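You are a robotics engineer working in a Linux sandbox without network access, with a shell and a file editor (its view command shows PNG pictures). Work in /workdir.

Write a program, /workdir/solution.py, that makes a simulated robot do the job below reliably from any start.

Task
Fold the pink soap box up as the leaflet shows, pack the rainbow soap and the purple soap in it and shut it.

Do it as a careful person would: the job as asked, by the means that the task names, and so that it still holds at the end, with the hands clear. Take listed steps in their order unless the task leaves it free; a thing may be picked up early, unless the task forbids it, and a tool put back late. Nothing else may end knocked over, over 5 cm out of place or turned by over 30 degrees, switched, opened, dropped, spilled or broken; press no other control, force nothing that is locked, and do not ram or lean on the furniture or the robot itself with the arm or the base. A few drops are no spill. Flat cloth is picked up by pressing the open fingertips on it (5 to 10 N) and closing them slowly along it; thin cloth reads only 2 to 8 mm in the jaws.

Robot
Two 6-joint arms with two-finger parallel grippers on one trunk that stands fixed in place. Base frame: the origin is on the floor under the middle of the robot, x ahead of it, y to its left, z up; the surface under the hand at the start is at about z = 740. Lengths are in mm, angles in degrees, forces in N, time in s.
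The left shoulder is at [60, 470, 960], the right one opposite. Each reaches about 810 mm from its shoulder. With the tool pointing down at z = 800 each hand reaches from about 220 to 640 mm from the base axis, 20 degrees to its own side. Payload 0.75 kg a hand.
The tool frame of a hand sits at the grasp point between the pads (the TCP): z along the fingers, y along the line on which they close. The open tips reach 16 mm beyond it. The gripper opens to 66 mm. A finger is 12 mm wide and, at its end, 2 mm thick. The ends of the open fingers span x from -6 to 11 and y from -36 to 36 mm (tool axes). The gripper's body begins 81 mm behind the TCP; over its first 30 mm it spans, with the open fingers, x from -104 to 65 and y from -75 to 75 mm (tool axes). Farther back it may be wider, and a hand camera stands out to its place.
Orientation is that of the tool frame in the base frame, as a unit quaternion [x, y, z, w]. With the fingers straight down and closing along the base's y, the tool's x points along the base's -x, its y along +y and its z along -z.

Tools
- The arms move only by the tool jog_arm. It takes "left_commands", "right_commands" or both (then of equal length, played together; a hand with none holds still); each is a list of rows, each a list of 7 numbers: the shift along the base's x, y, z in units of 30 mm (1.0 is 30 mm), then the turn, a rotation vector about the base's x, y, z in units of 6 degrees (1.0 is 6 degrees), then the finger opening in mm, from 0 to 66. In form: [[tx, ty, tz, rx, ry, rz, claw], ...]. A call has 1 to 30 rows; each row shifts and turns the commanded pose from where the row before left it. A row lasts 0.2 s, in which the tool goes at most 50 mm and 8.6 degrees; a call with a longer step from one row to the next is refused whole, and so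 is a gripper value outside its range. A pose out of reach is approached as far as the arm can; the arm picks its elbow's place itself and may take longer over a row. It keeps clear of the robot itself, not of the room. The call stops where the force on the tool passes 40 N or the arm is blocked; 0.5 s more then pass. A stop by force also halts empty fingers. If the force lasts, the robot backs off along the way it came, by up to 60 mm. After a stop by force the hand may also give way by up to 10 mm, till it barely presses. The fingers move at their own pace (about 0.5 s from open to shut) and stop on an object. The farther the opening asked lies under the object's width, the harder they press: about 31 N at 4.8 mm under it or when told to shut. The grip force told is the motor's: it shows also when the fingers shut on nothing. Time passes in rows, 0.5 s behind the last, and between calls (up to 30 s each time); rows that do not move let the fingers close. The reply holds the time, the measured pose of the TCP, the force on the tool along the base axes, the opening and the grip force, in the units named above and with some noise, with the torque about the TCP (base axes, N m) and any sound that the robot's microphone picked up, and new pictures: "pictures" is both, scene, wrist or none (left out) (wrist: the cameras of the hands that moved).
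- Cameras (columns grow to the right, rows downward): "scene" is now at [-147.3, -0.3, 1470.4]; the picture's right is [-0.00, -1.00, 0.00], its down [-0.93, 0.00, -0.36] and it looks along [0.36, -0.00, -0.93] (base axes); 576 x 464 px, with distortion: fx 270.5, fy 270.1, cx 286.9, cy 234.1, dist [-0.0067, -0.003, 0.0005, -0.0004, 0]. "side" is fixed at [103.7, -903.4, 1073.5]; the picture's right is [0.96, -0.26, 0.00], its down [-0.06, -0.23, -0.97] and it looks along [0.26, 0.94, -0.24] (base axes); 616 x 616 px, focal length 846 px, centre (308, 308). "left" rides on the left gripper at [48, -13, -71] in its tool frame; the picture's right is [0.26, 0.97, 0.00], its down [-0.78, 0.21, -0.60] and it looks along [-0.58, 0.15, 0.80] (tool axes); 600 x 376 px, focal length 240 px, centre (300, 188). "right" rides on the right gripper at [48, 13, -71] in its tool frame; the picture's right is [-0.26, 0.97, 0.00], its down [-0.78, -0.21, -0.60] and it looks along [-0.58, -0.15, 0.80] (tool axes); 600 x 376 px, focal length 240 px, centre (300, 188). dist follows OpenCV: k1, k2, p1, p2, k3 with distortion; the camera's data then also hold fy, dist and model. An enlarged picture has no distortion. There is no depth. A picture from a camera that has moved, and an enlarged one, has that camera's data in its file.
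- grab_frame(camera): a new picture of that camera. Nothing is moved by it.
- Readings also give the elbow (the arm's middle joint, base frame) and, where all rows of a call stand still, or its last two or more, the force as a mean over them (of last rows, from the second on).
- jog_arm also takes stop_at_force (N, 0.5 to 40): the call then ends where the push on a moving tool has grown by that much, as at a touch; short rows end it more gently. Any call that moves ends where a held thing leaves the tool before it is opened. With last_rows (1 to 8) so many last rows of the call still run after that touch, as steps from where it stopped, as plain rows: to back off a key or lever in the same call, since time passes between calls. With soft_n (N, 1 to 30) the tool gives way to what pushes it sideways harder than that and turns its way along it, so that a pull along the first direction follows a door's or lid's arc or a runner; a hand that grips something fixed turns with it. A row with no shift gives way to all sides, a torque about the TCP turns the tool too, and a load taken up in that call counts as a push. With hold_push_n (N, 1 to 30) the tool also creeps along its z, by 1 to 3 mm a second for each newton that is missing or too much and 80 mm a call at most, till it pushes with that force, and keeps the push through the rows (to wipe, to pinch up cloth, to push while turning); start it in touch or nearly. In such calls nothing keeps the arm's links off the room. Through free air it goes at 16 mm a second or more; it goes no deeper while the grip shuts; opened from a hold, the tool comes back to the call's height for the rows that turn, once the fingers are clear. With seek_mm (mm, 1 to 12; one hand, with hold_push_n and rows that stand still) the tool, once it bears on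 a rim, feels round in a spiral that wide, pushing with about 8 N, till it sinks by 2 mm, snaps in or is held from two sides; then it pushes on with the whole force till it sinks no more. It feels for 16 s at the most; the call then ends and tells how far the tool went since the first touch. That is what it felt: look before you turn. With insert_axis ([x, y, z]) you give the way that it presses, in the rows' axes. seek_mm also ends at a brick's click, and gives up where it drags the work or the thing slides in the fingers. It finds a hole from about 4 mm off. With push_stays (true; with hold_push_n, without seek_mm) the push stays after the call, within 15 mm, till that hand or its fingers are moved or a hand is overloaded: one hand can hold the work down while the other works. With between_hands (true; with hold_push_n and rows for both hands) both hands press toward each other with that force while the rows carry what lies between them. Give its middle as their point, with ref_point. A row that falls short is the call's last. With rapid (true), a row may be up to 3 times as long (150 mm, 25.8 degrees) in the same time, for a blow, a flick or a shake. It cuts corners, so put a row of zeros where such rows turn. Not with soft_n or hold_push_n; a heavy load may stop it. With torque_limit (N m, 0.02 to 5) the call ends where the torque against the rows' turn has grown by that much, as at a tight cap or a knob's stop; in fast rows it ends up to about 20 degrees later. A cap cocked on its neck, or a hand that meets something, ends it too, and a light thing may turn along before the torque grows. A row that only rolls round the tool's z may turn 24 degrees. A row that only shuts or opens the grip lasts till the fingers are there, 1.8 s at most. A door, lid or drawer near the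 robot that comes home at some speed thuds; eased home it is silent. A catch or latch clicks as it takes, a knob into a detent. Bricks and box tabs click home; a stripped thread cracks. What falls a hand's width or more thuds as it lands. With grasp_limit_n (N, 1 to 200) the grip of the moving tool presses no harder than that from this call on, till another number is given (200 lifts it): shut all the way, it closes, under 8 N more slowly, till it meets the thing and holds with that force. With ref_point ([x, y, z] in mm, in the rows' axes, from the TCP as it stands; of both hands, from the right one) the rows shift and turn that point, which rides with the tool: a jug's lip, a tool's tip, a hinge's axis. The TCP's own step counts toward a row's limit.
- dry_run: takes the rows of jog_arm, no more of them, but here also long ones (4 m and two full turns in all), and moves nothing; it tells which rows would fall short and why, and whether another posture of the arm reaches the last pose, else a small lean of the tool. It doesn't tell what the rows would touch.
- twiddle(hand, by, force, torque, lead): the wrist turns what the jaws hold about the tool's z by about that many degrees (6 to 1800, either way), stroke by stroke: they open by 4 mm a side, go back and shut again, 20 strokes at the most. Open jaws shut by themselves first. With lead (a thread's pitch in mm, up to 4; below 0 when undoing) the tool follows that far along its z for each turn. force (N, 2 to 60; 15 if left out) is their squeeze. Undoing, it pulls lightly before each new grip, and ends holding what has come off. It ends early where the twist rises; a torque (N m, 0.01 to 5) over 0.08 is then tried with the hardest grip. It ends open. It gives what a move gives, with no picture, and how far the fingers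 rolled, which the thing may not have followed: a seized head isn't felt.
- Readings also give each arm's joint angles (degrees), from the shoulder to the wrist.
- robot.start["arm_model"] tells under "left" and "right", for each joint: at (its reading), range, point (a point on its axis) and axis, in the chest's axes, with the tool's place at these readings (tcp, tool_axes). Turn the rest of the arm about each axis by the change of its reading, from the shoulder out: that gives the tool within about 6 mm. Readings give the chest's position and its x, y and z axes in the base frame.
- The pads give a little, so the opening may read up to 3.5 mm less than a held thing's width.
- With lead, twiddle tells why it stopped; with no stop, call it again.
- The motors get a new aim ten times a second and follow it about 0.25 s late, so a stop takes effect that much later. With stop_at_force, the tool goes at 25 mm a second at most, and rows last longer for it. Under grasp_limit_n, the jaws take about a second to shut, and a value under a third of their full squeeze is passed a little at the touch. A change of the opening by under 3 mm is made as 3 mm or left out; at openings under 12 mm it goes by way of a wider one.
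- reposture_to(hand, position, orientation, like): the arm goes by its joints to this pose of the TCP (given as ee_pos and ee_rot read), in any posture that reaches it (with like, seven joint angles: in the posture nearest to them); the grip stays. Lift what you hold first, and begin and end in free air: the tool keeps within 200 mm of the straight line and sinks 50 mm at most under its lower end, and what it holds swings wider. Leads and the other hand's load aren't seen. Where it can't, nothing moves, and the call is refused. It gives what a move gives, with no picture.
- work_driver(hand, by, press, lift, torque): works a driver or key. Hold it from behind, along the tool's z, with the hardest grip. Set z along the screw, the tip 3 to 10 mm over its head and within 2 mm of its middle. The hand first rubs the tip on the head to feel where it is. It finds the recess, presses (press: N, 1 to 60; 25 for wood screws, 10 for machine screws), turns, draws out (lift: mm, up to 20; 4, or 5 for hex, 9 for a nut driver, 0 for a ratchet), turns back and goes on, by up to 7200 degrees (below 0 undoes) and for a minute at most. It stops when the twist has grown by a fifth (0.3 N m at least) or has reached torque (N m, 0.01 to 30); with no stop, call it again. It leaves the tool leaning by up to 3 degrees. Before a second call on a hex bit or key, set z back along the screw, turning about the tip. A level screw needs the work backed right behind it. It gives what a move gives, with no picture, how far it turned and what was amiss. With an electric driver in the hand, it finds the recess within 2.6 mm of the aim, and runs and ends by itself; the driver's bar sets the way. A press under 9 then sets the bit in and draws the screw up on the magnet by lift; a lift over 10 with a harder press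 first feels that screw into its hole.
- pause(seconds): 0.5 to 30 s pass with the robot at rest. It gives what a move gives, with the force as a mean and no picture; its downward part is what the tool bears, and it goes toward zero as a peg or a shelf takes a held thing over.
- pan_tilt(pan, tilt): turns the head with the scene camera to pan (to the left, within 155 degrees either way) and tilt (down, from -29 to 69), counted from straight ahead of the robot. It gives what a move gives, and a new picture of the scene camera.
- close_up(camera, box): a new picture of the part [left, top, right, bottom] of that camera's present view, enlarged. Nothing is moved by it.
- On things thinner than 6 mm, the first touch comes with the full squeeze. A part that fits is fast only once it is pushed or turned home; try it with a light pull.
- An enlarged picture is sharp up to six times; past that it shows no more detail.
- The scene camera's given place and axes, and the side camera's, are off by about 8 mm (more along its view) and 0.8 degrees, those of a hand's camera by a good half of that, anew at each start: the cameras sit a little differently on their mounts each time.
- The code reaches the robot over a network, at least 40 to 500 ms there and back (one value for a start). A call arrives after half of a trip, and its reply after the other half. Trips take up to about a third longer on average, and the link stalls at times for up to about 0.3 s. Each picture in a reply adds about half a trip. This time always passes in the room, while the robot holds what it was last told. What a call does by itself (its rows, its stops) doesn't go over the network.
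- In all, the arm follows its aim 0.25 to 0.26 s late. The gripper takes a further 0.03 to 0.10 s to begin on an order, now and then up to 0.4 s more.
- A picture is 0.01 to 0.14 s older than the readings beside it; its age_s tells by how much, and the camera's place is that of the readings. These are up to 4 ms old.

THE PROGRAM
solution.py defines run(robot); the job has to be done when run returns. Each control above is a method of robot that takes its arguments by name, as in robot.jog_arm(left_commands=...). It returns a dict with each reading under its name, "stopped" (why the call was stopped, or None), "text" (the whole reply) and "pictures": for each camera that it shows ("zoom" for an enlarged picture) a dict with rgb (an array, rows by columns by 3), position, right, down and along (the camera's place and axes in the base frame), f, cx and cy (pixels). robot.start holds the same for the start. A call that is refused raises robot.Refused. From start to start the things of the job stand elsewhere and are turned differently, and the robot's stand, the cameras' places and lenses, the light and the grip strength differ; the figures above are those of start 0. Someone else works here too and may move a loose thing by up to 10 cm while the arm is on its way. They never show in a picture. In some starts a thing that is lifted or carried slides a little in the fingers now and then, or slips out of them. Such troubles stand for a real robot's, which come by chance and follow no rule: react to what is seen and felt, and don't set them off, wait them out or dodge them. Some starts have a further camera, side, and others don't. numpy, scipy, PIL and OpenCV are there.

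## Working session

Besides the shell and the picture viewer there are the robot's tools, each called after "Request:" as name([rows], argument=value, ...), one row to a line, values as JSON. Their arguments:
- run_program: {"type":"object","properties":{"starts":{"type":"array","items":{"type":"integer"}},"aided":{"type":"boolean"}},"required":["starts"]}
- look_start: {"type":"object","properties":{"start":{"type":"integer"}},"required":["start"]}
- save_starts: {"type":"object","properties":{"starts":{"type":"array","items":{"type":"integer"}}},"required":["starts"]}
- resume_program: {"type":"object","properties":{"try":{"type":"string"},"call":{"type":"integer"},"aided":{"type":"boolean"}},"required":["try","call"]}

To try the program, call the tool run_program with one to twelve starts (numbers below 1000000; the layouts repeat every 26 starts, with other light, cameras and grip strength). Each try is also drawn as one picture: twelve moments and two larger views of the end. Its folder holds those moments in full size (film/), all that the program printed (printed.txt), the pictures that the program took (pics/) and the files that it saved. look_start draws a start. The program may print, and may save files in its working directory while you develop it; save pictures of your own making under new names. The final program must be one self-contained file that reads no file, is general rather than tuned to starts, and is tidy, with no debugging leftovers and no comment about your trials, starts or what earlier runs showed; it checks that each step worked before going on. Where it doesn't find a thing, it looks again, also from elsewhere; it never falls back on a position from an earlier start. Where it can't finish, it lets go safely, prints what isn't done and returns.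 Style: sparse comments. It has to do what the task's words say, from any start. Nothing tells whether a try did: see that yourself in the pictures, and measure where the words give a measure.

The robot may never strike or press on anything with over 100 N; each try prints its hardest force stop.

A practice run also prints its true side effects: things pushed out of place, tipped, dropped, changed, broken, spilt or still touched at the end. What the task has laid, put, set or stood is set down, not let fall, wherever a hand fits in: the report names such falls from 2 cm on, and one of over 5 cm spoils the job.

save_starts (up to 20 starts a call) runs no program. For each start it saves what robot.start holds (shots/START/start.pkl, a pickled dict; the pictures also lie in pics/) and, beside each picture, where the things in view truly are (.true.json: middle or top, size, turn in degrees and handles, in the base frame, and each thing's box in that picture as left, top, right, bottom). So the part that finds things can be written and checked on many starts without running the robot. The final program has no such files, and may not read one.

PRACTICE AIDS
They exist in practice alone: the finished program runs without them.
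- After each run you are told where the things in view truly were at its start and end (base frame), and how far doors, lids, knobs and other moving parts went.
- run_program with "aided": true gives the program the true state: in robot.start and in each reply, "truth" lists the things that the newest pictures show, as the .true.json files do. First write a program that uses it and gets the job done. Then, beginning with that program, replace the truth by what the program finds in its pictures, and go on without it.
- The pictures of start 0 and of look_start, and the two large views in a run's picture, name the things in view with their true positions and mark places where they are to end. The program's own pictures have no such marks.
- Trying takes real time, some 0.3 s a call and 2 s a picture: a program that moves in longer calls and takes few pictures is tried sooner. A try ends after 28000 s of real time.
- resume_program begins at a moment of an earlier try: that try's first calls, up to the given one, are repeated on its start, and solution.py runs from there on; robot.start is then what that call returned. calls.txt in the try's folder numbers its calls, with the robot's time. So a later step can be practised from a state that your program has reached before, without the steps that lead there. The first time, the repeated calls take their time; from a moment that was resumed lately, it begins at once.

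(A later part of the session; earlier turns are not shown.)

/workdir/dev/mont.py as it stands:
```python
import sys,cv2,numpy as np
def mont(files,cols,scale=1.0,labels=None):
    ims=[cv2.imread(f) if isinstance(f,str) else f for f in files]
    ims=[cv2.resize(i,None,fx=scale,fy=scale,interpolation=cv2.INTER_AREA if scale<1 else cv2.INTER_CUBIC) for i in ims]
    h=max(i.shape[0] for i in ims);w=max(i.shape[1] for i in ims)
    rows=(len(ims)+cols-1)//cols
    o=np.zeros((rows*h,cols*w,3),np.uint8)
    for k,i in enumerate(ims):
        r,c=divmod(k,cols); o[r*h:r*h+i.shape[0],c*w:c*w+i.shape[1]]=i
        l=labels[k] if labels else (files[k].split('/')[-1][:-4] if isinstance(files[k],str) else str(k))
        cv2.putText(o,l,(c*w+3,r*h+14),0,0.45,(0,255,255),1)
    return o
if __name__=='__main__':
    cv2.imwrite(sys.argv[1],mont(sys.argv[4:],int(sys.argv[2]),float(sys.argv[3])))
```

```bash
cd /workdir; sed -n '/do front/,$p' runs/067_start25/log.txt | cut -c1-200 | head -150
```

```text
#164 do front wall [399.5  77.9 159.4] 0.02 left [[-90 [0.0 47.0 -60.0 36.0 0.60]] [-90 [0.0 68.0 -60.0 36.0 0.60]]]
#166 locate left [[70 1.00] [69 1.00]] [ 2.  -1.5 -1.3] {} |  err [2.5 0.4 0.3]
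#169 locate left [[76 1.00] [75 1.00]] [ 0.4 -0.1 -1.5] {} |  err [2.8 0.3 0.4]
#172 pressed [-2.5 -0.4] | 
#180 pried [-15.4  35.3] 35.1 |  {IW:13.8 WT:34.5 FW:11.3}
#185 raised {IW:6.5 BW:1.7 WT:28.2}
#192 [-6 58 20] [-5.4 58.3] |  {IW:3.6 WT:23.4 FW:84.1 RFE:87.9}
#195 [-16 53 18] [-17.   56.2] |  {IW:5.4 WT:29.6 FW:93.1 LFE:101 RFE:105}
#198 [-20 47 15] [-23.4  49.4] |  {IW:12.5 WT:47.4 FW:94.5 LFE:111 RFE:113 LS:72.2 RS:77.4}
#201 [-13 42 14] [-8.2 46.3] |  {IW:14.5 WT:74.2 FW:66.5 LFE:81.9 RFE:85.7 LS:76.2 RS:79.1}
#204 [-4 39 14] [-7.8 44.8] |  {WT:78.0 FW:68.6 LFE:87.9 LS:77.6}
#208 locate left [[157 1.00] [163 1.00]] [ 1.  -3.  -0.8] {front wall:53.6 wall top:45.5} |  {IW:3.6 WT:46.1 FW:53.2 LS:70.6 RS:80.4 LFE:81.9 RFE:83.4} err [ 2.8 -1.7  0.1]
#208 == curled t 545 real 710
#213 [[57 37] [29 58]] -0.25 0.45 1.0 [0.49 0] |  {BW:0.10}
#215 [[42 36] [14 57]] -0.48 -0.03 0.70 [0.99 0] |  {FW:59.2}
#218 [[28 33] [0 55]] -0.72 0.64 0.09 [1.8 1] |  {WT:52.5 FW:71.1 RFE:84.7}
#220 [[16 29] [-12 51]] -0.29 0.98 0.39 [1.9 0] |  {WT:58.5 IW:4.6 FW:80.6 LFE:92.4 RFE:87.1}
#224 [[7 24] [-21 44]] 0.92 1.5 -0.51 [5.2 2] |  {WT:68.4 IW:8.7 FW:86.7 LFE:111 RFE:97.1 LS:74.6}
#228 [[5 22] [-23 37]] -1.8 4.2 0.74 [15.9 2] |  {WT:70.0 IW:16.7 FW:92.0 LFE:125 RFE:105 LS:81.6 RS:83.3}
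#232 [[3 20] [-23 30]] -1.3 7.9 0.84 [20.8 2] |  {WT:75.4 IW:18.1 LFE:129 LS:87.4 RS:85.9}
#236 [[2 17] [-21 23]] -3.0 13.0 2.4 [26.2 2] |  {WT:79.8 LFE:131 LS:92.2 RS:88.0}
#238 STOP stopped in row 5 (left hand): the force on the tool passed its limit at 40 N (the readings are from after the 
#238 TROUBLE stopped in row 5 (left hand): the force on the tool passed its limit at 40 N (the readings are from after the stop); the commanded pose is now the measured one |  {WT:82.2 IW:15.5 FW:90.5
#245 find_box 1.2 [405 72.0 159]
#245 soap rainbow soap 19 [ 511.5 -373.6  767. ] 3.0
#245 soap purple soap 23 [ 510.4 -272.9  767. ] -4.0
#245 survey {IW:7.2 WT:46.3 RFE:85.7 FW:53.2 RS:80.4 LFE:86.7} err [ 1.6 -3.4 -0.2] at [401.  75. 159.   0.]
#245 do front wall [402.6  71.6 158.8] 0.02 left [[-90 [0.0 47.0 -60.0 36.0 0.60]] [-90 [0.0 68.0 -60.0 36.0 0.60]]]
#247 locate left [[50 1.00] [54 0.99]] [-1.2  4.3  0.2] {front wall:53.9 wall top:48.6} |  {LS:70.6} err [ 0.4  1.  -0.5]
#250 locate left [[52 1.00] [53 1.00]] [ 0.6 -0.3  0.1] {} |  err [ 1.   0.6 -0.7]
#250 == curled t 623 real 816
#257 [[57 37] [29 58]] 1.3 0.24 1.0 [1.7 2] | 
#259 [[42 36] [14 57]] -1.4 -0.13 1.0 [0.46 0] |  {FW:56.2}
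#261 [[28 33] [0 55]] -0.72 0.60 0.39 [1.0 0] |  {WT:52.9 FW:66.5}
#264 [[16 29] [-12 51]] -1.1 0.65 0.39 [1.8 1] |  {WT:60.0 IW:8.5 FW:76.6}
#268 [[7 24] [-21 44]] -1.3 2.0 0.89 [6.1 2] |  {WT:66.4 IW:15.0 FW:84.5 LFE:107 RFE:92.7 LS:74.5}
#272 [[5 22] [-23 37]] -3.9 1.8 2.5 [13.0 2] |  {WT:72.9 IW:19.7 FW:89.9 LFE:123 RFE:101 LS:84.1 RS:84.2}
#276 [[3 20] [-23 30]] -4.0 5.9 2.5 [16.7 2] |  {WT:79.8 FW:90.9 LFE:129 LS:92.0 RS:87.2}
#280 [[2 17] [-21 23]] -5.3 12.5 3.1 [24.8 2] |  {WT:81.5 LFE:126 RFE:99.4}
#282 STOP stopped in row 5 (left hand): the force on the tool passed its limit at 40 N (the readings are from after the 
#282 TROUBLE stopped in row 5 (left hand): the force on the tool passed its limit at 40 N (the readings are from after the stop); the commanded pose is now the measured one |  {IW:16.3 FW:89.4 LFE:120
#289 find_box 1.2 [405 72.0 159]
#289 soap rainbow soap 19 [ 511.5 -373.6  767. ] 3.0
#289 soap purple soap 23 [ 510.4 -272.9  767. ] -4.0
#289 survey {IW:7.6 WT:46.5 RFE:85.7 FW:53.2 RS:80.4 LFE:86.7} err [ 2.2 -3.4  0.4]
#289 do front wall [403.2  70.6 158.4] 0.03 left [[-90 [0.0 47.0 -60.0 36.0 0.60]] [-90 [0.0 68.0 -60.0 36.0 0.60]]]
#291 locate left [[43 1.00] [41 1.00]] [-0.5  4.  -0.2] {front wall:54.0 wall top:49.5} |  {LS:70.6} err [ 1.7  0.7 -0.2]
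#294 locate left [[43 1.00] [43 1.00]] [ 0.2  0.3 -0.2] {} |  err [ 1.9  1.  -0.2]
#294 == curled t 702 real 923
#300 [[57 37] [29 58]] 0.05 -0.35 1.0 [0.38 1] | 
#302 [[42 36] [14 57]] -0.72 -0.10 1.0 [1.6 0] |  {FW:55.3}
#305 [[28 33] [0 55]] 0.10 0.34 0.39 [1.1 1] |  {WT:53.7 FW:65.5}
#309 [[16 29] [-12 51]] -0.56 0.25 0.79 [2.0 2] |  {WT:61.9 IW:10.0 FW:76.5 LFE:89.1}
#313 [[7 24] [-21 44]] 2.4 1.4 -0.81 [4.1 2] |  {WT:69.2 IW:12.5 FW:81.6 LFE:105 RFE:88.7 LS:73.9}
#317 [[5 22] [-23 37]] -0.16 5.1 0.74 [10.7 2] |  {WT:71.0 IW:14.0 FW:89.1 LFE:120 RFE:100 LS:79.1 RS:82.7}
#321 [[3 20] [-23 30]] -1.7 8.1 1.5 [19.0 2] |  {WT:75.9 IW:17.5 FW:91.6 LFE:129 RFE:104 LS:87.2 RS:85.8}
#325 [[2 17] [-21 23]] -3.8 12.6 0.73 [25.1 2] |  {WT:81.0 IW:16.5 LFE:132 LS:92.2 RS:88.1}
#327 STOP stopped in row 5 (left hand): the force on the tool passed its limit at 42 N (the readings are from after the 
#327 TROUBLE stopped in row 5 (left hand): the force on the tool passed its limit at 42 N (the readings are from after the stop); the commanded pose is now the measured one |  {LFE:130}
#334 find_box 1.2 [405 72.0 159]
#334 soap rainbow soap 19 [ 511.5 -373.6  767. ] 3.0
#334 soap purple soap 23 [ 510.4 -272.9  767. ] -4.0
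#334 survey {IW:7.9 WT:46.5 RFE:85.7 FW:53.2 RS:80.4 LFE:86.7} err [ 1.8 -3.3  0.2]
#334 do front wall [402.8  70.7 158.2] 0.03 left [[-90 [0.0 47.0 -60.0 36.0 0.60]] [-90 [0.0 68.0 -60.0 36.0 0.60]]]
#336 locate left [[53 1.00] [49 0.99]] [-0.5  4.3  0. ] {front wall:54.6 wall top:48.3} |  {LS:70.6} err [ 1.2  1.  -0.3]
#339 locate left [[52 1.00] [51 1.00]] [ 0.3 -0.2  0.1] {} |  err [ 1.5  0.8 -0.4]
#339 == curled t 784 real 1047
#345 [[57 37] [29 58]] -0.10 -0.17 0.70 [1.6 1] | 
#348 [[42 36] [14 57]] -0.74 -0.06 0.70 [2.1 1] |  {FW:55.5}
#350 [[28 33] [0 55]] 1.1 0.68 0.09 [2.8 0] |  {WT:52.7 FW:65.7}
#352 [[16 29] [-12 51]] 0.61 1.1 0.09 [2.5 0] |  {WT:59.0 IW:8.9 FW:76.1}
#356 [[7 24] [-21 44]] 0.16 1.5 -0.11 [5.6 2] |  {WT:66.1 IW:12.8 FW:85.6 LFE:108 RFE:94.3 LS:74.4}
#360 [[5 22] [-23 37]] -2.1 4.0 1.1 [14.4 2] |  {WT:67.7 IW:18.2 FW:92.0 LFE:122 RFE:104 LS:80.6 RS:82.6}
#364 [[3 20] [-23 30]] -2.6 7.9 1.1 [20.1 2] |  {WT:74.2 IW:20.4 LFE:127 LS:87.5 RS:85.6}
#366 STOP stopped in row 3 (left hand): the force on the tool passed its limit at 40 N (the readings are from after the 
#366 TROUBLE stopped in row 3 (left hand): the force on the tool passed its limit at 40 N (the readings are from after the stop); the commanded pose is now the measured one |  {WT:77.1 IW:18.8 LFE:128
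#369 Traceback (most recent call last):
  File "solution.py", line 1803, in run
    experiment(job)
    ~~~~~~~~~~^^^^^
  File "solution.py", line 1813, in experiment
    job.work()
    ~~~~~~~~^^
  File "solution.py", line 1702, in work
    self.done.append(self.persist(lambda: self.advance(stages)).name)
                     ~~~~~~~~~~~~^^^^^^^^^^^^^^^^^^^^^^^^^^^^^^
  File "solution.py", line 1674, in persist
    raise Failed(str(trouble)) from None
<run_path>.Failed: stopped in row 3 (left hand): the force on the tool passed its limit at 40 N (the readings are from after the stop); the commanded pose is now the measured one

#369 end t 830 real 1113
```

```bash
cd /workdir; ls runs/067_start9 | head -80 | tr '\n' ' '; ls runs/067_start9/film
```

```text
calls.txt ck_curled.pkl ck_front_wall.pkl ck_left_lid_wing.pkl ck_left_side.pkl ck_lid_flap.pkl ck_packed.pkl ck_ready.pkl ck_right_lid_wing.pkl ck_right_side.pkl ck_soaps_and_lid.pkl ck_stop.pkl film film.png log.txt o0041.jpg o0041.pkl o0044.jpg o0044.pkl o0062.jpg o0062.pkl o0067.jpg o0067.pkl o0075.jpg o0075.pkl o0086.jpg o0086.pkl o0090.jpg o0090.pkl o0093.jpg o0093.pkl o0096.jpg o0096.pkl o0115.jpg o0115.pkl o0121.jpg o0121.pkl o0129.jpg o0129.pkl o0140.jpg o0140.pkl o0144.jpg o0144.pkl o0146.jpg o0146.pkl o0149.jpg o0149.pkl o0186.jpg o0186.pkl o0237.jpg o0237.pkl o0242.jpg o0242.pkl o0246.jpg o0246.pkl o0248.jpg o0248.pkl o0252.jpg o0252.pkl o0270.jpg o0270.pkl o0276.jpg o0276.pkl o0280.jpg o0280.pkl o0282.jpg o0282.pkl o0285.jpg o0285.pkl o0304.jpg o0304.pkl o0309.jpg o0309.pkl o0314.jpg o0314.pkl o0316.jpg o0316.pkl o0319.jpg o0319.pkl o0348.jpg 00_0s.png
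01_30s.png
02_75s.png
03_118s.png
04_152s.png
05_224s.png
06_284s.png
07_400s.png
08_493s.png
09_610s.png
10_847s.png
11_901s.png
```

```bash
cd /workdir; sed -n '/== ready/,/do front/p' runs/067_start25/log.txt | cut -c1-190
```

```text
#38 == ready t 92.5 real 97
#38 plan right side here inf there [400.  80.  60.] 0.24 0.39 best 0.24
#38 slide [[[0 0]] 20] [[377 94.0 -6.8] [400 120 -10.0]] 3
#40 locate left [[97 1.00] [94 1.00]] [-0.4  1.  -1. ] {} |  err [ 0.4 -2.  -0.1]
#43 dragged [[-6.2  0.4 -1.1]]
#47 find_box 1.2 [402 117 -6.0]
#47 soap rainbow soap 19 [ 511.5 -373.6  767. ] 3.0
#47 soap purple soap 23 [ 510.4 -272.9  767. ] -4.0
#47 survey err [ 1.3 -1.8  0.5] at [397. 119.  -6.   0.]
#47 plan right side here inf there [400.  80.  60.] 0.24 0.27 best 0.24
#47 slide [[[92 140] [-104 -62]] 20] [[398 117 -5.5] [400 80.0 60.0]] 8
#50 locate left [[108 1.00] [108 1.00]] [-0.1  2.5 -0.6] {} |  err [ 1.2  0.7 -0.1]
#53 dragged [[ 0.8  5.1 -0.8] [-4.  -2.9 -0.1]]
#58 find_box 1.1 [408 78.0 51.0]
#58 soap rainbow soap 19 [ 511.5 -373.6  767. ] 3.0
#58 soap purple soap 23 [ 510.4 -272.9  767. ] -4.0
#58 survey err [ 3.8 -2.6 -0.2] at [402.  80.  52.   0.]
#58 plan right side here 0.47 there [340.  40.  50.] 0.28 0.15 best 0.24
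#58 do left side [405.8  77.4  51.8] 0.47 right [[90 [28.0 0.0 180 36.0 0.60]] [1 [28.0 0.0 180 36.0 0.60]] [1 [28.0 0.0 180 36.0 0.60]]]
#60 locate right [[92 1.00] [92 1.00]] [-3.4 -0.5 -0.3] {} |  err [ 0.4 -3.1  0.3]
#63 locate right [[86 1.00] [86 1.00]] [ 0.4 -0.1 -0.8] {} |  err [ 0.9 -3.2  0.3]
#66 pressed [-3.9  2.6] | 
#79 pried [-4.2  8.7] 20.8 |  {LS:18.3} at [404.  81.  52.   0.]
#85 over [-1.8  2.5] |  {LS:120} at [409.  86.  51.   0.]
#88 locate right [[54 1.00] [62 1.00]] [ 5.9  6.9 -0.2] {left side:71.0} |  {LS:70.4} err [-0.2 -2.2  0.7]
#90 locate right [[76 1.00] [75 1.00]] [-0.1  0.3 -2.1] {} |  err [-0.4 -2.   0.7]
#91 ear 1.8
#93 turned 1.8 |  {LFE:146 LS:82.5}
#98 locate right [[89 1.00] [93 1.00]] [2.  1.  1.1] {} |  {LS:70.5 LFE:86.7} err [ 1.7 -0.   0.1]
#99 ear 2.4
#101 turned 1.8 |  {LBE:144 LS:84.2}
#106 == left_side t 293 real 390
#106 plan right side here 1.0 there [440.  40.  90.] 0.26 0.17 best 0.26
#106 slide [right left side 1 0] [[411 85.0 51.1] [440 40.0 90.0]] 6
#109 locate right [[87 0.95] [89 0.95]] [-3.5 -3.2 -0.1] {} |  {LS:70.6 LBE:85.3} err [ 0.2 -2.2 -0. ] at [407.  84.  51.   0.]
#110 carry 1.8
#113 locate right [[87 1.00] [84 1.00]] [-3.5 -2.3 -3.3] {} |  err [-1.5 -3.3 -0.2] at [438.  41.  90.   0.]
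#113 plan right side here 0.27 there [440.  40.  90.] 0.26 0.12 best 0.26
#113 do right side [436.5  37.7  89.8] 0.27 left [[-90 [-28.0 0.0 0.0 36.0 0.60]] [1 [-28.0 0.0 0.0 36.0 0.60]] [1 [-28.0 0.0 0.0 36.0 0.60]]]
#116 locate left [[76 0.98] [80 1.00]] [ 4.1  2.3 -0.5] {} |  err [ 2.7 -1.  -0.4]
#119 locate left [[76 1.00] [74 1.00]] [ 0.9  0.1 -0.9] {} |  err [ 3.5 -0.9 -0.4]
#122 pressed [-2.9 -0.3] | 
#130 pried [-13.8  25. ] 20.8 |  {RS:60.5}
#136 over [-0.4 -0.4] |  {RS:136 RFE:-3.7 RBE:-3.7} at [439.  39.  89.   0.]
#139 locate left [[64 1.00] [62 1.00]] [-0.9 -2.1 -0.1] {right side:79.3} |  {RS:80.1 RFE:-1.0 RBE:-1.0} err [ 1.6 -1.   0.3]
#141 locate left [[75 1.00] [73 1.00]] [-0.1  0.7 -0.6] {} |  err [ 1.5 -0.3  0.5]
#142 ear 1.8
#144 turned 2.1 |  {RFE:144 RS:83.9}
#149 locate left [[99 1.00] [101 1.00]] [-2. -0. -1.] {} |  {RS:80.3 RFE:85.7} err [-0.5 -0.3  0. ]
#150 ear 2.1
#152 turned 1.8 |  {RBE:145 RS:82.2}
#157 == right_side t 446 real 584
#157 plan front wall here inf there [400.  80. 160.] 0.01 0.18 best 0.01
#157 slide [left right side -1 0] [[439 38.7 89.0] [400 80.0 160]] 9
#160 locate left [[78 0.94] [89 0.95]] [ 0.8  2.1 -0.2] {} |  {RS:80.4 RBE:85.8} err [ 1.3  0.7 -0.3]
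#161 carry 1.8
#164 locate left [[74 1.00] [66 0.99]] [-0.5 -2.1 -1.8] {} |  {RS:79.3} err [0.5 1.9 0.4] at [399.  76. 159.   0.]
#164 do front wall [399.5  77.9 159.4] 0.02 left [[-90 [0.0 47.0 -60.0 36.0 0.60]] [-90 [0.0 68.0 -60.0 36.0 0.60]]]
```

```bash
cd /workdir; for s in 9 10 3; do echo "--- $s"; sed -n '/do front/,/== front_wall/p' runs/067_start$s/log.txt | cut -c1-170; done
```

```text
--- 9
#144 do front wall [341.3 140.3 159.6] 0.06 left [[-90 [0.0 47.0 -60.0 36.0 0.60]] [-90 [0.0 68.0 -60.0 36.0 0.60]]]
#146 locate left [[78 1.00] [79 1.00]] [ 1.6  2.9 -1.3] {} |  err [ 3.   0.2 -0.6]
#149 locate left [[87 1.00] [86 1.00]] [ 0.3  0.5 -1.8] {} |  err [ 3.3  0.8 -0.6]
#152 pressed [-1.6 -1.4] | 
#160 pried [-14.5  35.7] 35.1 |  {IW:13.7 WT:30.4 FW:11.0}
#165 raised {IW:7.2 BW:1.7 WT:24.7 FW:13.0}
#172 [-6 58 20] [-6.8 56.6] |  {IW:5.2 WT:22.7 FW:86.5 LFE:88.6 RFE:88.5}
#174 [-16 53 18] [-15.7  53.6] |  {WT:27.9 FW:93.9 LFE:109 RFE:109}
#176 [-20 47 15] [-20.9  49.7] |  {IW:9.0 WT:40.5 FW:95.6 LFE:122 RFE:122 LS:77.1 RS:77.2}
#179 [-13 42 14] [-13.5  46.7] |  {IW:14.8 WT:62.2 FW:80.5 LFE:88.0 RFE:86.7}
#182 [-4 39 14] [-13.3  45. ] |  {IW:23.0 WT:63.4 FW:79.6 LFE:86.6 LS:78.5 RS:78.5}
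#186 locate left [[209 1.00] [205 1.00]] [ 0.8 -2.2 -0. ] {front wall:52.4 wall top:43.1} |  {IW:9.4 WT:41.4 FW:50.0 LS:80.2 RS:80.4 LFE:83.7 RFE:83.7} err [ 4.1 -0.4 -0.
#186 == curled t 444 real 603
#191 [[57 37] [29 58]] 0.49 0.79 0.80 [1.6 0] |  {BW:0.10}
#194 [[42 36] [14 57]] 0.15 0.17 0.80 [1.8 1] |  {FW:57.7} at [340. 141. 160.   0.]
#196 [[28 33] [0 55]] 0.69 -0.42 0.19 [2.9 0] |  {WT:49.4 FW:68.9}
#198 [[16 29] [-12 51]] 0.21 0.84 0.19 [1.9 0] |  {WT:55.0 FW:79.8 LFE:86.9 RFE:86.9}
#200 [[7 24] [-21 44]] -0.78 0.41 1.4 [3.2 0] |  {WT:63.6 IW:13.0 FW:89.5 LFE:100 RFE:99.7}
#204 [[5 22] [-23 37]] -1.2 2.4 1.5 [12.1 2] |  {WT:67.7 IW:24.1 FW:90.8 LFE:103 RFE:102 LS:82.8 RS:82.8}
#208 [[3 20] [-23 30]] 2.3 -2.5 1.2 [18.5 2] |  {WT:91.3 FW:86.4 IW:39.8 LFE:89.1 RFE:89.1 LS:88.6 RS:88.6}
#210 [[2 17] [-21 23]] -0.93 0.62 0.83 [7.4 0] |  {WT:89.5 IW:46.6}
#212 [[2 12] [-20 16]] -1.4 -0.95 -0.26 [8.3 0] |  {WT:98.1 IW:52.5 FW:88.0 LS:89.9 RS:89.9}
#214 [[2 9] [-19 11]] -1.3 -0.44 0.70 [6.8 0] |  {IW:57.3}
#216 rock -9 0 1.7 25.0 0 |  {IW:59.8 WT:96.4}
#218 rock -7 0 1.5 8.0 0 |  {FW:89.9 IW:110 WT:70.5 RS:87.4 LS:87.7}
#220 rock -5 15 1.2 13.1 0 |  {IW:107 WT:67.8}
#222 rock -4 0 1.5 8.3 0 |  {IW:104 WT:76.9} at [338. 141. 160.   0.]
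#224 rock -5 15 0.89 12.8 0 |  {WT:74.3}
#226 rock -4 -6 1.9 8.6 0 |  {WT:77.7}
#228 rock -9 0 1.2 23.7 0 |  {IW:100}
#230 rock -7 0 1.1 8.3 0 |  {IW:101 WT:79.3}
#232 rock -5 15 1.0 12.8 0 |  {IW:102 WT:76.1}
#234 TEXT [heard: click, click]
#234 rock -4 0 1.4 8.3 2 |  {IW:100 WT:80.3}
#237 locate left [[46 1.00] [46 1.00]] [-5.4  0.8 -1.5] {} |  {IW:98.9} err [ 0.7  1.4 -0.4]
#239 == front_wall t 504 real 708
--- 10
#151 do front wall [401.   81.5 160. ] 0.01 left [[-90 [0.0 47.0 -60.0 36.0 0.60]] [-90 [0.0 68.0 -60.0 36.0 0.60]]]
#154 locate left [[74 0.86] [72 0.87]] [-0.3 -0.9 -0.8] {} |  err [-2.3  2.6 -0.5]
#157 locate left [[83 1.00] [83 1.00]] [-0.1  0.2 -1.1] {} |  err [-1.4  2.8 -0.6]
#160 pressed [-3.   0.2] | 
#168 pried [-13.4  33.8] 35.1 |  {IW:13.6 WT:21.6 FW:12.3}
#173 raised {IW:8.0 WT:17.8 FW:13.4}
#179 [-6 58 20] [-5.6 58.2] |  {IW:5.3 WT:26.4 FW:82.4 LFE:87.5 RFE:87.4 RS:78.0}
#182 [-16 53 18] [-16.9  52.9] |  {IW:6.4 WT:33.2 FW:93.2 LFE:106 RFE:104}
#185 [-20 47 15] [-21.4  49.3] |  {IW:8.0 WT:42.6 FW:96.0 LFE:123 RFE:123 LS:76.3 RS:76.6}
#188 [-13 42 14] [-11.5  44.9] |  {IW:9.1 WT:76.1 FW:76.6 LFE:93.2 RFE:92.1 LS:78.7 RS:79.2}
#191 [-4 39 14] [-6.  43.3] |  {IW:10.0 WT:82.7 FW:68.7 LFE:84.6 RFE:84.6 LS:81.4 RS:81.4}
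#195 locate left [[145 1.00] [158 1.00]] [-0.1 -2.9 -0.9] {front wall:53.3 wall top:46.6} |  {IW:1.5 WT:50.0 FW:52.7 RS:78.9 RFE:83.0} err [-1.6  0.9 -0.5]
#195 == curled t 461 real 609
#201 [[57 37] [29 58]] 0.67 0.44 0.90 [0.53 1] |  {LFE:83.6}
#203 [[42 36] [14 57]] -0.80 0.57 0.90 [0.65 0] |  {FW:58.5}
#205 [[28 33] [0 55]] 0.33 -0.03 0.49 [0.64 0] |  {WT:60.5 FW:67.6}
#207 [[16 29] [-12 51]] 0.09 1.4 0.29 [1.1 0] |  {WT:62.2 FW:79.7 LFE:87.0 RFE:86.6 LS:80.1}
#211 [[7 24] [-21 44]] -1.1 2.4 -0.01 [4.9 2] |  {WT:66.8 IW:8.3 FW:88.4 LFE:99.4 RFE:99.5 RS:80.3}
#215 [[5 22] [-23 37]] -1.0 1.9 2.0 [12.6 2] |  {WT:69.2 IW:23.4 FW:91.0 LFE:103 RFE:103 LS:83.4 RS:83.4}
#219 [[3 20] [-23 30]] 0.28 -2.1 0.44 [5.0 2] |  {WT:89.5 IW:33.9 FW:84.9 RFE:89.0 LFE:89.0 RS:89.1 LS:89.1}
#221 [[2 17] [-21 23]] 0.01 -0.43 0.83 [4.3 0] |  {WT:96.0 IW:41.4 FW:87.3}
#224 [[2 12] [-20 16]] -0.23 -0.08 0.54 [7.5 1] |  {WT:98.3 IW:50.7 LS:90.0 RS:90.0}
#226 STOP stopped in row 2 (left hand): the held thing left the tool; the commanded pose is now the measured one
#228 [[2 9] [-19 11]] 0.03 3.9 -2.0 [3.7 2] |  {WT:97.2 IW:58.9}
#230 rock -9 0 4.8 21.4 0 |  {IW:66.0 WT:92.4}
#232 rock -7 0 4.2 8.4 0 |  {IW:109 FW:89.9 WT:71.6 LS:88.0 RS:87.9}
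#234 rock -5 15 3.5 12.0 0 |  {IW:107 BW:-7.5 LID:4.8} at [402.  80. 160.   2.]
#236 TEXT [heard: click, click]
#236 rock -4 0 3.9 8.4 2 |  {IW:100 WT:80.4 BW:0.30 LID:0.80} at [402.  80. 160.   0.]
#239 locate left [[52 1.00] [52 1.00]] [-0.2  3.  -1. ] {} |  {IW:98.7} err [-2.7  1.9 -0.6]
#241 == front_wall t 513 real 687
--- 3
#172 do front wall [363.1 181.8 140.1] 0.35 left [[-90 [0.0 47.0 -90.0 36.0 -0.0]] [-90 [0.0 68.0 -90.0 36.0 -0.0]]]
#174 locate left [[75 0.99] [75 0.99]] [ 1.1 -0.8 -0.8] {} |  err [ 6.2  0.1 -0.3]
#177 locate left [[75 1.00] [75 1.00]] [ 0.4 -0.1 -0.9] {} |  err [ 6.6  1.  -0.3]
#180 pressed [-3.7  0.7] |  at [357. 179. 140.   0.]
#188 pried [-16.1  36.1] 35.1 |  {IW:13.8 WT:27.9 FW:13.2}
#193 raised {IW:7.7 WT:23.2}
#199 [-6 58 20] [-6.8 57.5] |  {IW:6.0 WT:30.8 FW:80.4 LFE:87.0 RFE:87.3}
#201 [-16 53 18] [-16.   55.5] |  {FW:90.6 LFE:93.3 RFE:92.5}
#203 [-20 47 15] [-21.7  47.8] |  {IW:8.5 WT:54.9 FW:92.4 LFE:102 RFE:104 RS:80.8}
#206 [-13 42 14] [-14.2  43.6] |  {IW:12.4 WT:76.3 FW:79.4 LFE:87.3 RFE:87.2 LS:82.5 RS:82.5}
#209 [-4 39 14] [-6.7 39.8] |  {IW:5.3 WT:93.4 FW:69.3 LFE:99.8 RFE:98.6 RS:83.5}
#213 locate left [[155 1.00] [159 1.00]] [-2.9 -1.8 -0.2] {front wall:53.1 wall top:45.5} |  {IW:1.5 WT:51.8 FW:49.7 LS:81.0 RS:82.0 LFE:85.1 RFE:83.8} err [5.7 1.1 0.3]
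#213 == curled t 564 real 720
#219 [[57 37] [29 58]] -0.35 -0.11 0.90 [0.30 1] | 
#221 [[42 36] [14 57]] 0.35 -0.31 0.70 [1.4 0] |  {FW:57.5}
#223 [[28 33] [0 55]] -0.42 1.4 0.09 [0.77 0] |  {WT:59.3 FW:68.1}
#225 [[16 29] [-12 51]] -0.06 0.02 0.29 [1.3 0] |  {WT:72.6 IW:2.7 FW:75.2 LFE:86.0 RFE:86.2}
#229 [[7 24] [-21 44]] 2.1 0.57 -0.81 [3.8 2] |  {WT:80.1 IW:7.2 FW:80.0 LFE:89.0 RFE:87.9 LS:83.7 RS:83.7}
#232 [[5 22] [-23 37]] -1.5 -1.1 -0.46 [7.4 1] |  {WT:91.3 IW:9.0 FW:88.1 LFE:98.1 RFE:97.0 LS:89.7 RS:89.5}
#234 STOP stopped in row 4 (left hand): the held thing left the tool; the commanded pose is now the measured one
#236 [[3 20] [-23 30]] 0.38 2.3 -0.16 [12.2 2] |  {WT:97.6 IW:14.3 FW:89.2 LFE:91.2 RFE:91.2}
#238 STOP stopped in row 2 (left hand): the held thing left the tool; the commanded pose is now the measured one
#240 [[2 17] [-21 23]] 0.53 4.7 0.33 [7.1 2] |  {IW:31.7 FW:88.1 LFE:89.4 RFE:89.4}
#242 [[2 12] [-20 16]] -0.58 1.3 0.14 [13.1 0] |  {IW:51.5}
#244 STOP stopped in row 2 (left hand): the held thing left the tool; the commanded pose is now the measured one
#244 [[2 9] [-19 11]] -0.33 0.95 -0.10 [13.7 0] |  {IW:57.5} at [356. 181. 140.   0.]
#246 rock -9 0 9.3 22.5 0 |  at [353. 184. 141.   0.]
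#248 rock -7 0 9.6 8.4 0 |  {IW:109 FW:89.9 WT:71.0 LS:87.4 RS:87.5} at [351. 183. 140.   0.]
#250 rock -5 15 8.7 11.1 0 |  {IW:108 BW:-7.3 LID:2.6} at [353. 184. 139.   3.]
#252 TEXT [heard: click, click]
#252 rock -4 0 7.8 8.4 2 |  {IW:100 WT:80.5 BW:0.0 LID:0.80} at [352. 184. 140.   0.]
#255 locate left [[49 1.00] [49 1.00]] [-5.6  4.5 -0.7] {} |  {IW:99.0} err [4.2 0.6 0.3]
#257 == front_wall t 624 real 816
```

```bash
cd /workdir; for s in 3 10; do echo "--- $s"; sed -n '/== front_wall/,$p' runs/067_start$s/log.txt | grep -v "soap \|find_box\|^ " | cut -c1-170; done; nproc
```

```text
--- 3
#257 == front_wall t 624 real 816
#257 plan left lid wing here 1.6 there [ 320.  160. -130.] 0.11 0.20 best 0.11
#257 slide [left left side -1 0] [[356 184 140] [320 160 -130]] 11
#260 locate left [[83 1.00] [88 1.00]] [-1.  -0.8 -0.3] {} |  err [ 3.1 -0.2  0.3]
#261 carry 1.9
#264 locate left [[82 1.00] [79 1.00]] [ 0.8  0.6 -1.7] {} |  err [ 5.8 -0.4  0.2] at [ 315.  161. -130.    0.]
#264 do left lid wing [ 320.8  160.6 -129.8] 0.11 left [[-90 [40.0 135 150 36.0 0.60]]]
#266 locate left [[78 1.00] [78 1.00]] [-0.3 -0.8 -1. ] {} |  err [ 5.5 -1.3  0.3]
#270 locate left [[63 1.00] [62 1.00]] [ 0.2 -0.1 -0.6] {} |  err [ 5.7 -1.4  0.4]
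#273 pressed [-41.9   2. ] |  at [ 293.  154. -139.    0.]
#285 pried [-44.3  20.7] 19.9 |  at [ 291.  154. -139.    0.]
#291 over [-3.7 -2.9] | 
#294 locate left [[0 0.05] [16 0.18]] [0. 0. 0.] {left lid wing:96.3} |  err [28.7  5.6 10.4]
#294 TROUBLE the box isn't where it was expected | 
#302 survey err [ 9.1 -0.8  0.6]
#302 plan left lid wing here 0.92 there [ 320.  160. -130.] 0.11 0.15 best 0.11
#302 slide [left left side -1 25] [[301 153 -139] [320 160 -130]] 3
#304 locate left [[123 1.00] [119 1.00]] [-3.4  0.5 -1.2] {} |  err [ 5.7 -0.3  0.3]
#305 carry 1.9
#308 locate left [[92 1.00] [90 1.00]] [ 0.9 -0.6 -0.8] {} |  err [4.9 0.4 0.2] at [ 316.  159. -130.    0.]
#308 do left lid wing [ 320.9  159.4 -129.8] 0.14 left [[-90 [40.0 135 150 36.0 0.60]]]
#310 locate left [[82 1.00] [81 1.00]] [ 0.6 -1.7 -1.1] {} |  err [ 5.5 -1.3  0.3]
#314 locate left [[68 1.00] [68 1.00]] [-0.7 -1.  -0.9] {} |  err [ 4.9 -1.4  0.4]
#317 pressed [-3.3  1.6] |  at [ 315.  157. -130.    0.]
#328 pried [-43.6  19. ] 19.9 |  {LLW:9.1} at [ 313.  157. -130.    0.]
#334 over [ 0.1 -0.4] |  {LLW:172}
#337 locate left [[61 1.00] [60 1.00]] [-2.8 -2.  -0.9] {left lid wing:102} |  {LLW:101} err [ 5.1 -1.4  0.5]
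#339 == left_lid_wing t 812 real 1063
#339 plan right lid wing here 1.3 there [500. 100.  90.] 0.25 0.28 best 0.25
#339 slide [left right side 1 25] [[318 155 -129] [500 100 90.0]] 16
#343 locate left [[205 1.00] [202 1.00]] [-0.5  2.3 -0.6] {} |  err [ 4.6 -0.1  0.6]
#344 carry 1.9
#348 locate left [[169 1.00] [163 1.00]] [-11.1  -2.   -0.8] {} |  err [ 2.9  1.  -0.1] at [486.  97.  89.   0.]
#348 plan right lid wing here 0.45 there [500. 100.  90.] 0.25 0.13 best 0.25
#348 slide [left right side -1 0] [[489 98.0 88.9] [500 100 90.0]] 2
#351 locate left [[89 0.99] [88 0.99]] [2.9 2.3 0.4] {} |  err [ 5.8  3.4 -0.4]
#352 carry 1.9
#355 locate left [[106 0.98] [105 0.98]] [1.3 2.9 0.4] {} |  err [ 5.3  2.9 -0. ] at [496. 100.  90.   0.]
#355 plan right lid wing here 0.25 there [500. 100.  90.] 0.25 0.12 best 0.25
#355 do right lid wing [501.3 102.9  90. ] 0.25 left [[-90 [-40.0 168 -60.0 36.0 0.60]]]
#357 locate left [[131 1.00] [127 1.00]] [ 0.3 -2.6 -1.1] {} |  err [5.6 0.3 0.1]
#360 STOP a pose was out of reach
#360 TROUBLE a pose was out of reach | 
#363 STOP a pose was out of reach
#368 survey err [ 5.6 -0.2 -0.6]
#368 plan right lid wing here 0.23 there [500. 100.  90.] 0.25 0.12 best 0.25
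#368 do right lid wing [500.6 100.8  89.4] 0.23 left [[-90 [-40.0 168 -60.0 36.0 0.60]]]
#370 locate left [[113 1.00] [115 1.00]] [-0.9  1.3 -1.3] {} |  err [ 4.7  1.1 -0.1]
#372 STOP a pose was out of reach
#372 TROUBLE a pose was out of reach | 
#380 survey err [ 5.5 -0.2 -0.5]
#380 plan right lid wing here 0.24 there [500. 100.  90.] 0.25 0.12 best 0.25
#380 do right lid wing [500.5 100.8  89.5] 0.24 left [[-90 [-40.0 168 -60.0 36.0 0.60]]]
#382 locate left [[117 1.00] [114 1.00]] [-0.8  1.2 -1.5] {} |  err [ 4.7  1.  -0.1]
#385 STOP a pose was out of reach
#385 TROUBLE a pose was out of reach | 
#388 STOP a pose was out of reach
#393 survey err [ 5.5 -0.  -0.5]
#393 plan right lid wing here 0.24 there [500. 100.  90.] 0.25 0.12 best 0.25
#393 do right lid wing [500.5 101.   89.5] 0.24 left [[-90 [-40.0 168 -60.0 36.0 0.60]]]
#395 locate left [[124 1.00] [126 1.00]] [-1.   1.  -1.6] {} |  err [ 4.6  1.  -0.1]
#397 STOP a pose was out of reach
#397 TROUBLE a pose was out of reach | 
#400 Traceback (most recent call last):
<run_path>.Failed: a pose was out of reach

#400 end t 1010 real 1281
--- 10
#241 == front_wall t 513 real 687
#241 plan left lid wing here 0.62 there [500.  20. 130.] 0.03 0.17 best 0.03
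#241 slide [left right side 1 0] [[400 80.9 159] [500 20.0 130]] 7
#244 locate left [[137 1.00] [146 1.00]] [ 1.7 -1.4  0.7] {} |  err [-1.1  0.5 -0.5]
#245 carry 2.1
#248 locate left [[161 1.00] [158 1.00]] [-1.4 -0.6 -0.6] {} |  err [-1.4  1.4 -0.3] at [500.  18. 130.   0.]
#248 do left lid wing [498.6  19.4 129.7] 0.03 right [[90 [40.0 135 -150 36.0 0.60]]]
#251 locate right [[157 1.00] [153 1.00]] [ 0.  -1.4 -0.8] {} |  err [-1.4 -0.  -0.4]
#255 locate right [[142 1.00] [144 1.00]] [ 0.1 -0.4 -0.9] {} |  err [-1.2 -0.4 -0.5]
#258 pressed [-38.9  52.6] | 
#261 pried [-40.   59.9] 19.9 | 
#267 over [-3.7 55.4] | 
#270 locate right [[150 1.00] [150 1.00]] [-1.5  1.4 -1.9] {left lid wing:21.6} |  err [-1.8  0.  -0.4]
#272 locate right [[129 1.00] [126 1.00]] [ 0.3  0.1 -0. ] {} |  err [-1.4  0.1 -0.4]
#276 over [-4.4 59.1] |  at [499.  20. 130.   0.]
#279 locate right [[152 0.98] [156 0.98]] [-0.6  0.6 -2.1] {left lid wing:21.8} |  err [-2.  -0.2 -0.4]
#281 locate right [[118 0.99] [120 0.99]] [ 0.4 -0.4  0.1] {} |  err [-1.6 -0.6 -0.4]
#285 over [-4.8 62.4] | 
#288 locate right [[150 0.98] [148 0.98]] [-0.9  0.4 -1.8] {left lid wing:21.7} |  err [-2.4 -0.3 -0.5]
#288 TROUBLE the left lid wing doesn't stay up | 
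#291 STOP a pose was out of reach
#296 survey err [-1.2  0.7 -0.1] at [482.  37. 128.   0.]
#296 plan left lid wing here 0.13 there [500.  20. 130.] 0.03 0.13 best 0.03
#296 do left lid wing [480.8  37.7 127.9] 0.13 right [[90 [40.0 168 -150 36.0 -0.0]]]
#298 locate right [[109 0.99] [109 0.99]] [ 0.2 -1.  -0.2] {} |  err [-1.  -0.4 -0. ]
#301 locate right [[116 1.00] [118 1.00]] [-0.2  1.  -0.1] {} |  err [-1.2 -0.3 -0.2]
#305 over [-0.5 42.1] |  at [481.  39. 128.   0.]
#308 locate right [[130 1.00] [131 1.00]] [-1.6  0.3 -1.3] {left lid wing:24.0} |  err [-1.8 -1.  -0.5]
#310 locate right [[124 1.00] [122 1.00]] [1.8 1.6 0.1] {} |  err [-0.1  0.6 -0.3]
#314 over [-2.9 37.6] | 
#317 locate right [[125 1.00] [125 1.00]] [-2.1 -0.9 -1.6] {left lid wing:24.8} |  err [-2.2 -0.3 -0.5]
#319 locate right [[121 1.00] [118 1.00]] [ 2.   1.9 -0.3] {} |  err [-0.2  1.6 -0.2]
#323 over [-3.9 29.5] | 
#326 locate right [[119 1.00] [118 1.00]] [-1.9 -1.8 -1.5] {left lid wing:26.1} |  err [-2.1 -1.2 -0.6]
#326 TROUBLE the left lid wing doesn't stay up | 
#329 STOP a pose was out of reach
#333 survey err [-2.   1.4 -0.1] at [467.  62. 126.   0.]
#333 plan left lid wing here 0.23 there [500.  20. 130.] 0.03 0.15 best 0.03
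#333 slide [left right side 1 0] [[465 63.4 126] [500 20.0 130]] 4
#335 locate left [[175 1.00] [176 1.00]] [-0.2 -1.1  0.1] {} |  err [-2.1  0.3  0.1]
#336 carry 2.1
#339 locate left [[150 1.00] [145 1.00]] [-0.9  1.7 -0.1] {} |  err [-1.9  0.7 -0.5] at [501.  21. 130.   0.]
#339 do left lid wing [499.1  21.7 129.5] 0.04 right [[90 [40.0 135 -150 36.0 0.60]]]
#342 locate right [[118 0.99] [121 1.00]] [ 0.5 -1.  -0.8] {} |  err [-1.4 -0.4 -0.4]
#346 locate right [[103 1.00] [105 1.00]] [ 0.2 -0.4 -0.5] {} |  err [-1.2  0.2 -0.4]
#350 over [-0.6 24.4] | 
#353 locate right [[106 0.98] [105 0.98]] [-1.3 -0.6 -1.7] {left lid wing:24.7} |  err [-2.5 -1.4 -0.8]
#355 locate right [[119 1.00] [124 1.00]] [ 0.4  1.3 -0.2] {} |  err [-2.1 -0.2 -0.4]
#359 over [-3.8 16.2] | 
#362 locate right [[105 0.98] [103 0.98]] [-0.6 -1.  -2. ] {left lid wing:26.6} |  err [-2.6 -1.2 -0.8]
#364 locate right [[105 0.99] [113 1.00]] [ 0.1  1.  -0.3] {} |  err [-2.6 -0.1 -0.5]
#368 over [-4.5  8.7] | 
#371 locate right [[99 0.97] [102 0.97]] [-0.5 -1.  -1.9] {left lid wing:27.4} |  err [-2.  -1.1 -0.9]
#371 TROUBLE the left lid wing doesn't stay up | 
#379 survey err [-1.3  1.1 -0.1] at [483.  42. 128.   0.]
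#379 plan left lid wing here 0.14 there [500.  20. 130.] 0.03 0.14 best 0.03
#379 do left lid wing [481.7  43.1 127.9] 0.14 right [[90 [40.0 168 -150 36.0 -0.0]]]
#381 locate right [[110 0.99] [119 0.99]] [-0.3 -1.  -0.6] {} |  err [-1.6  0.1  0. ]
#383 STOP stopped in row 7 (left hand): the force on the tool passed its limit at 40 N (the readings are from after the 
#383 TROUBLE stopped in row 7 (left hand): the force on the tool passed its limit at 40 N (the readings are from after the stop); the commanded pose is now the measured o
#386 Traceback (most recent call last):
<run_path>.Failed: stopped in row 7 (left hand): the force on the tool passed its limit at 40 N (the readings are from after the stop); the commanded pose is now the meas

#386 end t 885 real 1191
2
```

```bash
cd /workdir; grep -n "^360\|^ *360\|^372\|^363" runs/067_start3/calls.txt | cut -c1-600; sed -n 1,3p runs/067_start3/calls.txt | cut -c1-300; grep -n TEXT runs/067_start3/log.txt runs/067_start10/log.txt | cut -c1-300; ls runs/067_start10/pics | tail -30 | tr '\n' ' '; ls runs/067_start10/film runs/067_start3/film
```

```text
360:360 883.9 s jog_arm
363:363 889.6 s jog_arm
372:372 922.5 s jog_arm
1 2.4 s jog_arm
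2 5.0 s jog_arm
3 6.3 s pan_tilt
runs/067_start3/log.txt:112:#252 TEXT [heard: click, click]
runs/067_start10/log.txt:93:#236 TEXT [heard: click, click]
384_right.json 384_right.png 389_right.json 389_right.png 394_right.json 394_right.png 396_right.json 396_right.png 398_right.json 398_right.png 403_right.json 403_right.png 405_right.json 405_right.png 408_right.json 408_right.png 413_right.json 413_right.png 415_right.json 415_right.png 416_left.json 416_left.png 422_scene.json 422_scene.png 423_zoom.json 423_zoom.png 425_right.json 425_right.png 428_left.json 428_left.png runs/067_start10/film:
00_0s.png
01_30s.png
02_74s.png
03_116s.png
04_145s.png
05_215s.png
06_281s.png
07_400s.png
08_494s.png
09_623s.png
10_822s.png
11_885s.png

runs/067_start3/film:
00_0s.png
01_44s.png
02_70s.png
03_133s.png
04_184s.png
05_273s.png
06_349s.png
07_488s.png
08_669s.png
09_855s.png
10_903s.png
11_1010s.png
```

View /workdir/runs/067_start10/film.png

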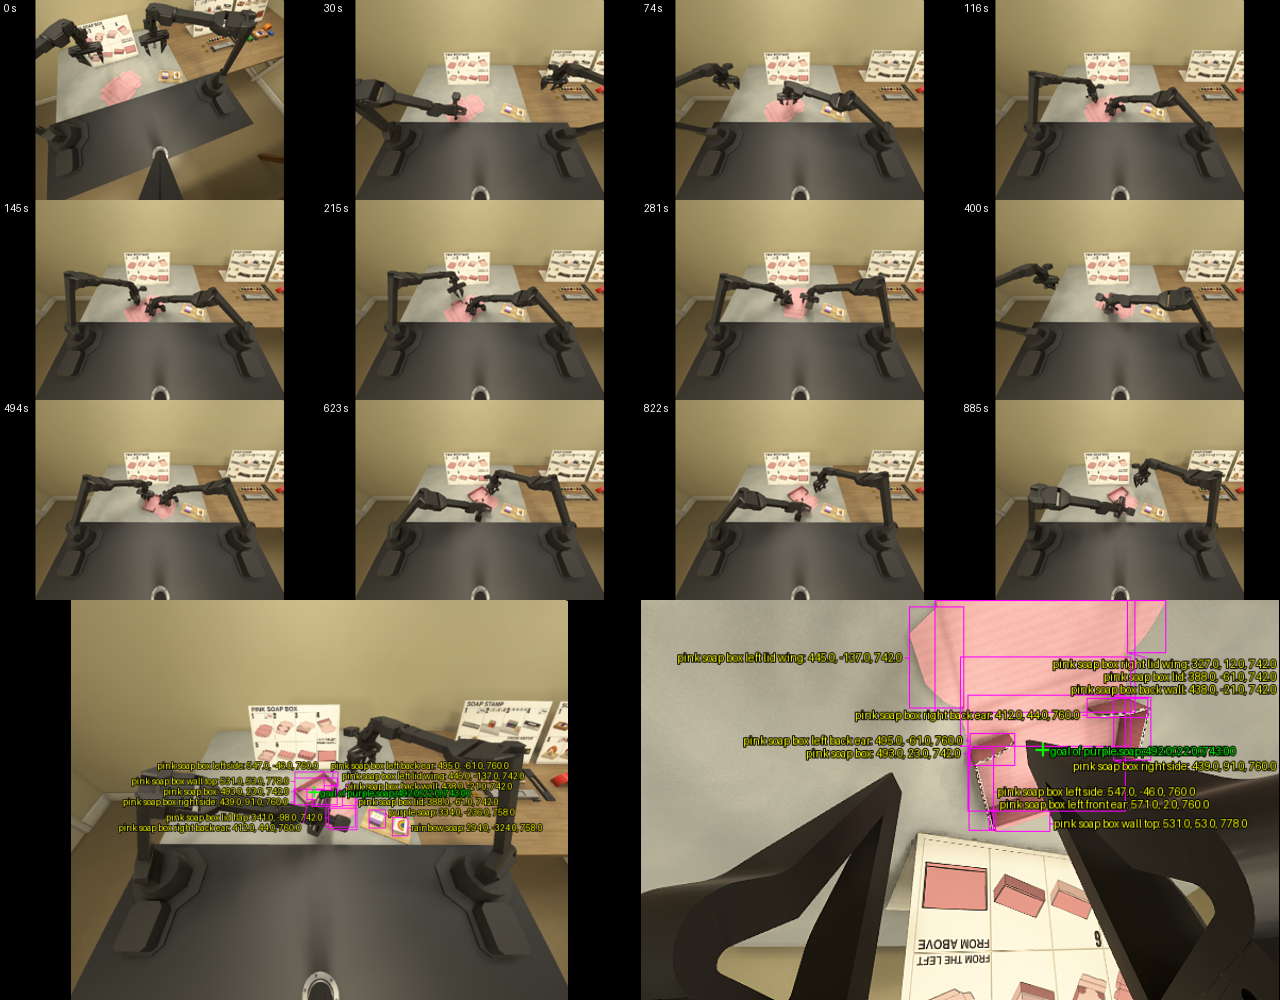

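```bash
cd /workdir; ls runs/067_start25/pics | grep png | sed -n 20,40p | tr '\n' ' '; ls runs/067_start25/film; sed -n '60,90p' runs/067_start25/calls.txt | tr '\n' ';'
```

```text
041_right.png 043_right.png 046_right.png 049_scene.png 050_zoom.png 053_left.png 060_scene.png 061_zoom.png 065_left.png 075_scene.png 076_zoom.png 079_right.png 082_right.png 087_right.png 101_right.png 109_right.png 112_right.png 114_right.png 119_right.png 124_right.png 129_right.png 00_0s.png
01_34s.png
02_62s.png
03_120s.png
04_160s.png
05_225s.png
06_286s.png
07_402s.png
08_554s.png
09_685s.png
10_764s.png
11_830s.png
60 170.5 s grab_frame;61 175.2 s jog_arm;62 177.8 s jog_arm;63 178.2 s grab_frame;64 180.6 s jog_arm;65 182.1 s jog_arm;66 184.9 s jog_arm;67 185.3 s grab_frame;68 186.8 s jog_arm;69 187.9 s jog_arm;70 189.0 s jog_arm;71 190.0 s jog_arm;72 191.1 s jog_arm;73 192.2 s jog_arm;74 193.4 s jog_arm;75 194.4 s jog_arm;76 195.5 s jog_arm;77 196.8 s jog_arm;78 197.9 s jog_arm;79 200.8 s pause;80 201.2 s grab_frame;81 204.9 s jog_arm;82 206.5 s jog_arm;83 208.1 s jog_arm;84 213.8 s jog_arm;85 221.7 s pause;86 222.1 s grab_frame;87 225.2 s jog_arm;88 225.5 s grab_frame;89 227.8 s jog_arm;90 228.3 s grab_frame;
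```

```bash
cd /workdir; python3 dev/mont.py dev/m.png 2 1 runs/067_start25/pics/082_right.png runs/067_start25/pics/087_right.png runs/067_start25/pics/101_right.png runs/067_start25/pics/109_right.png
```

```text
(no output)
```

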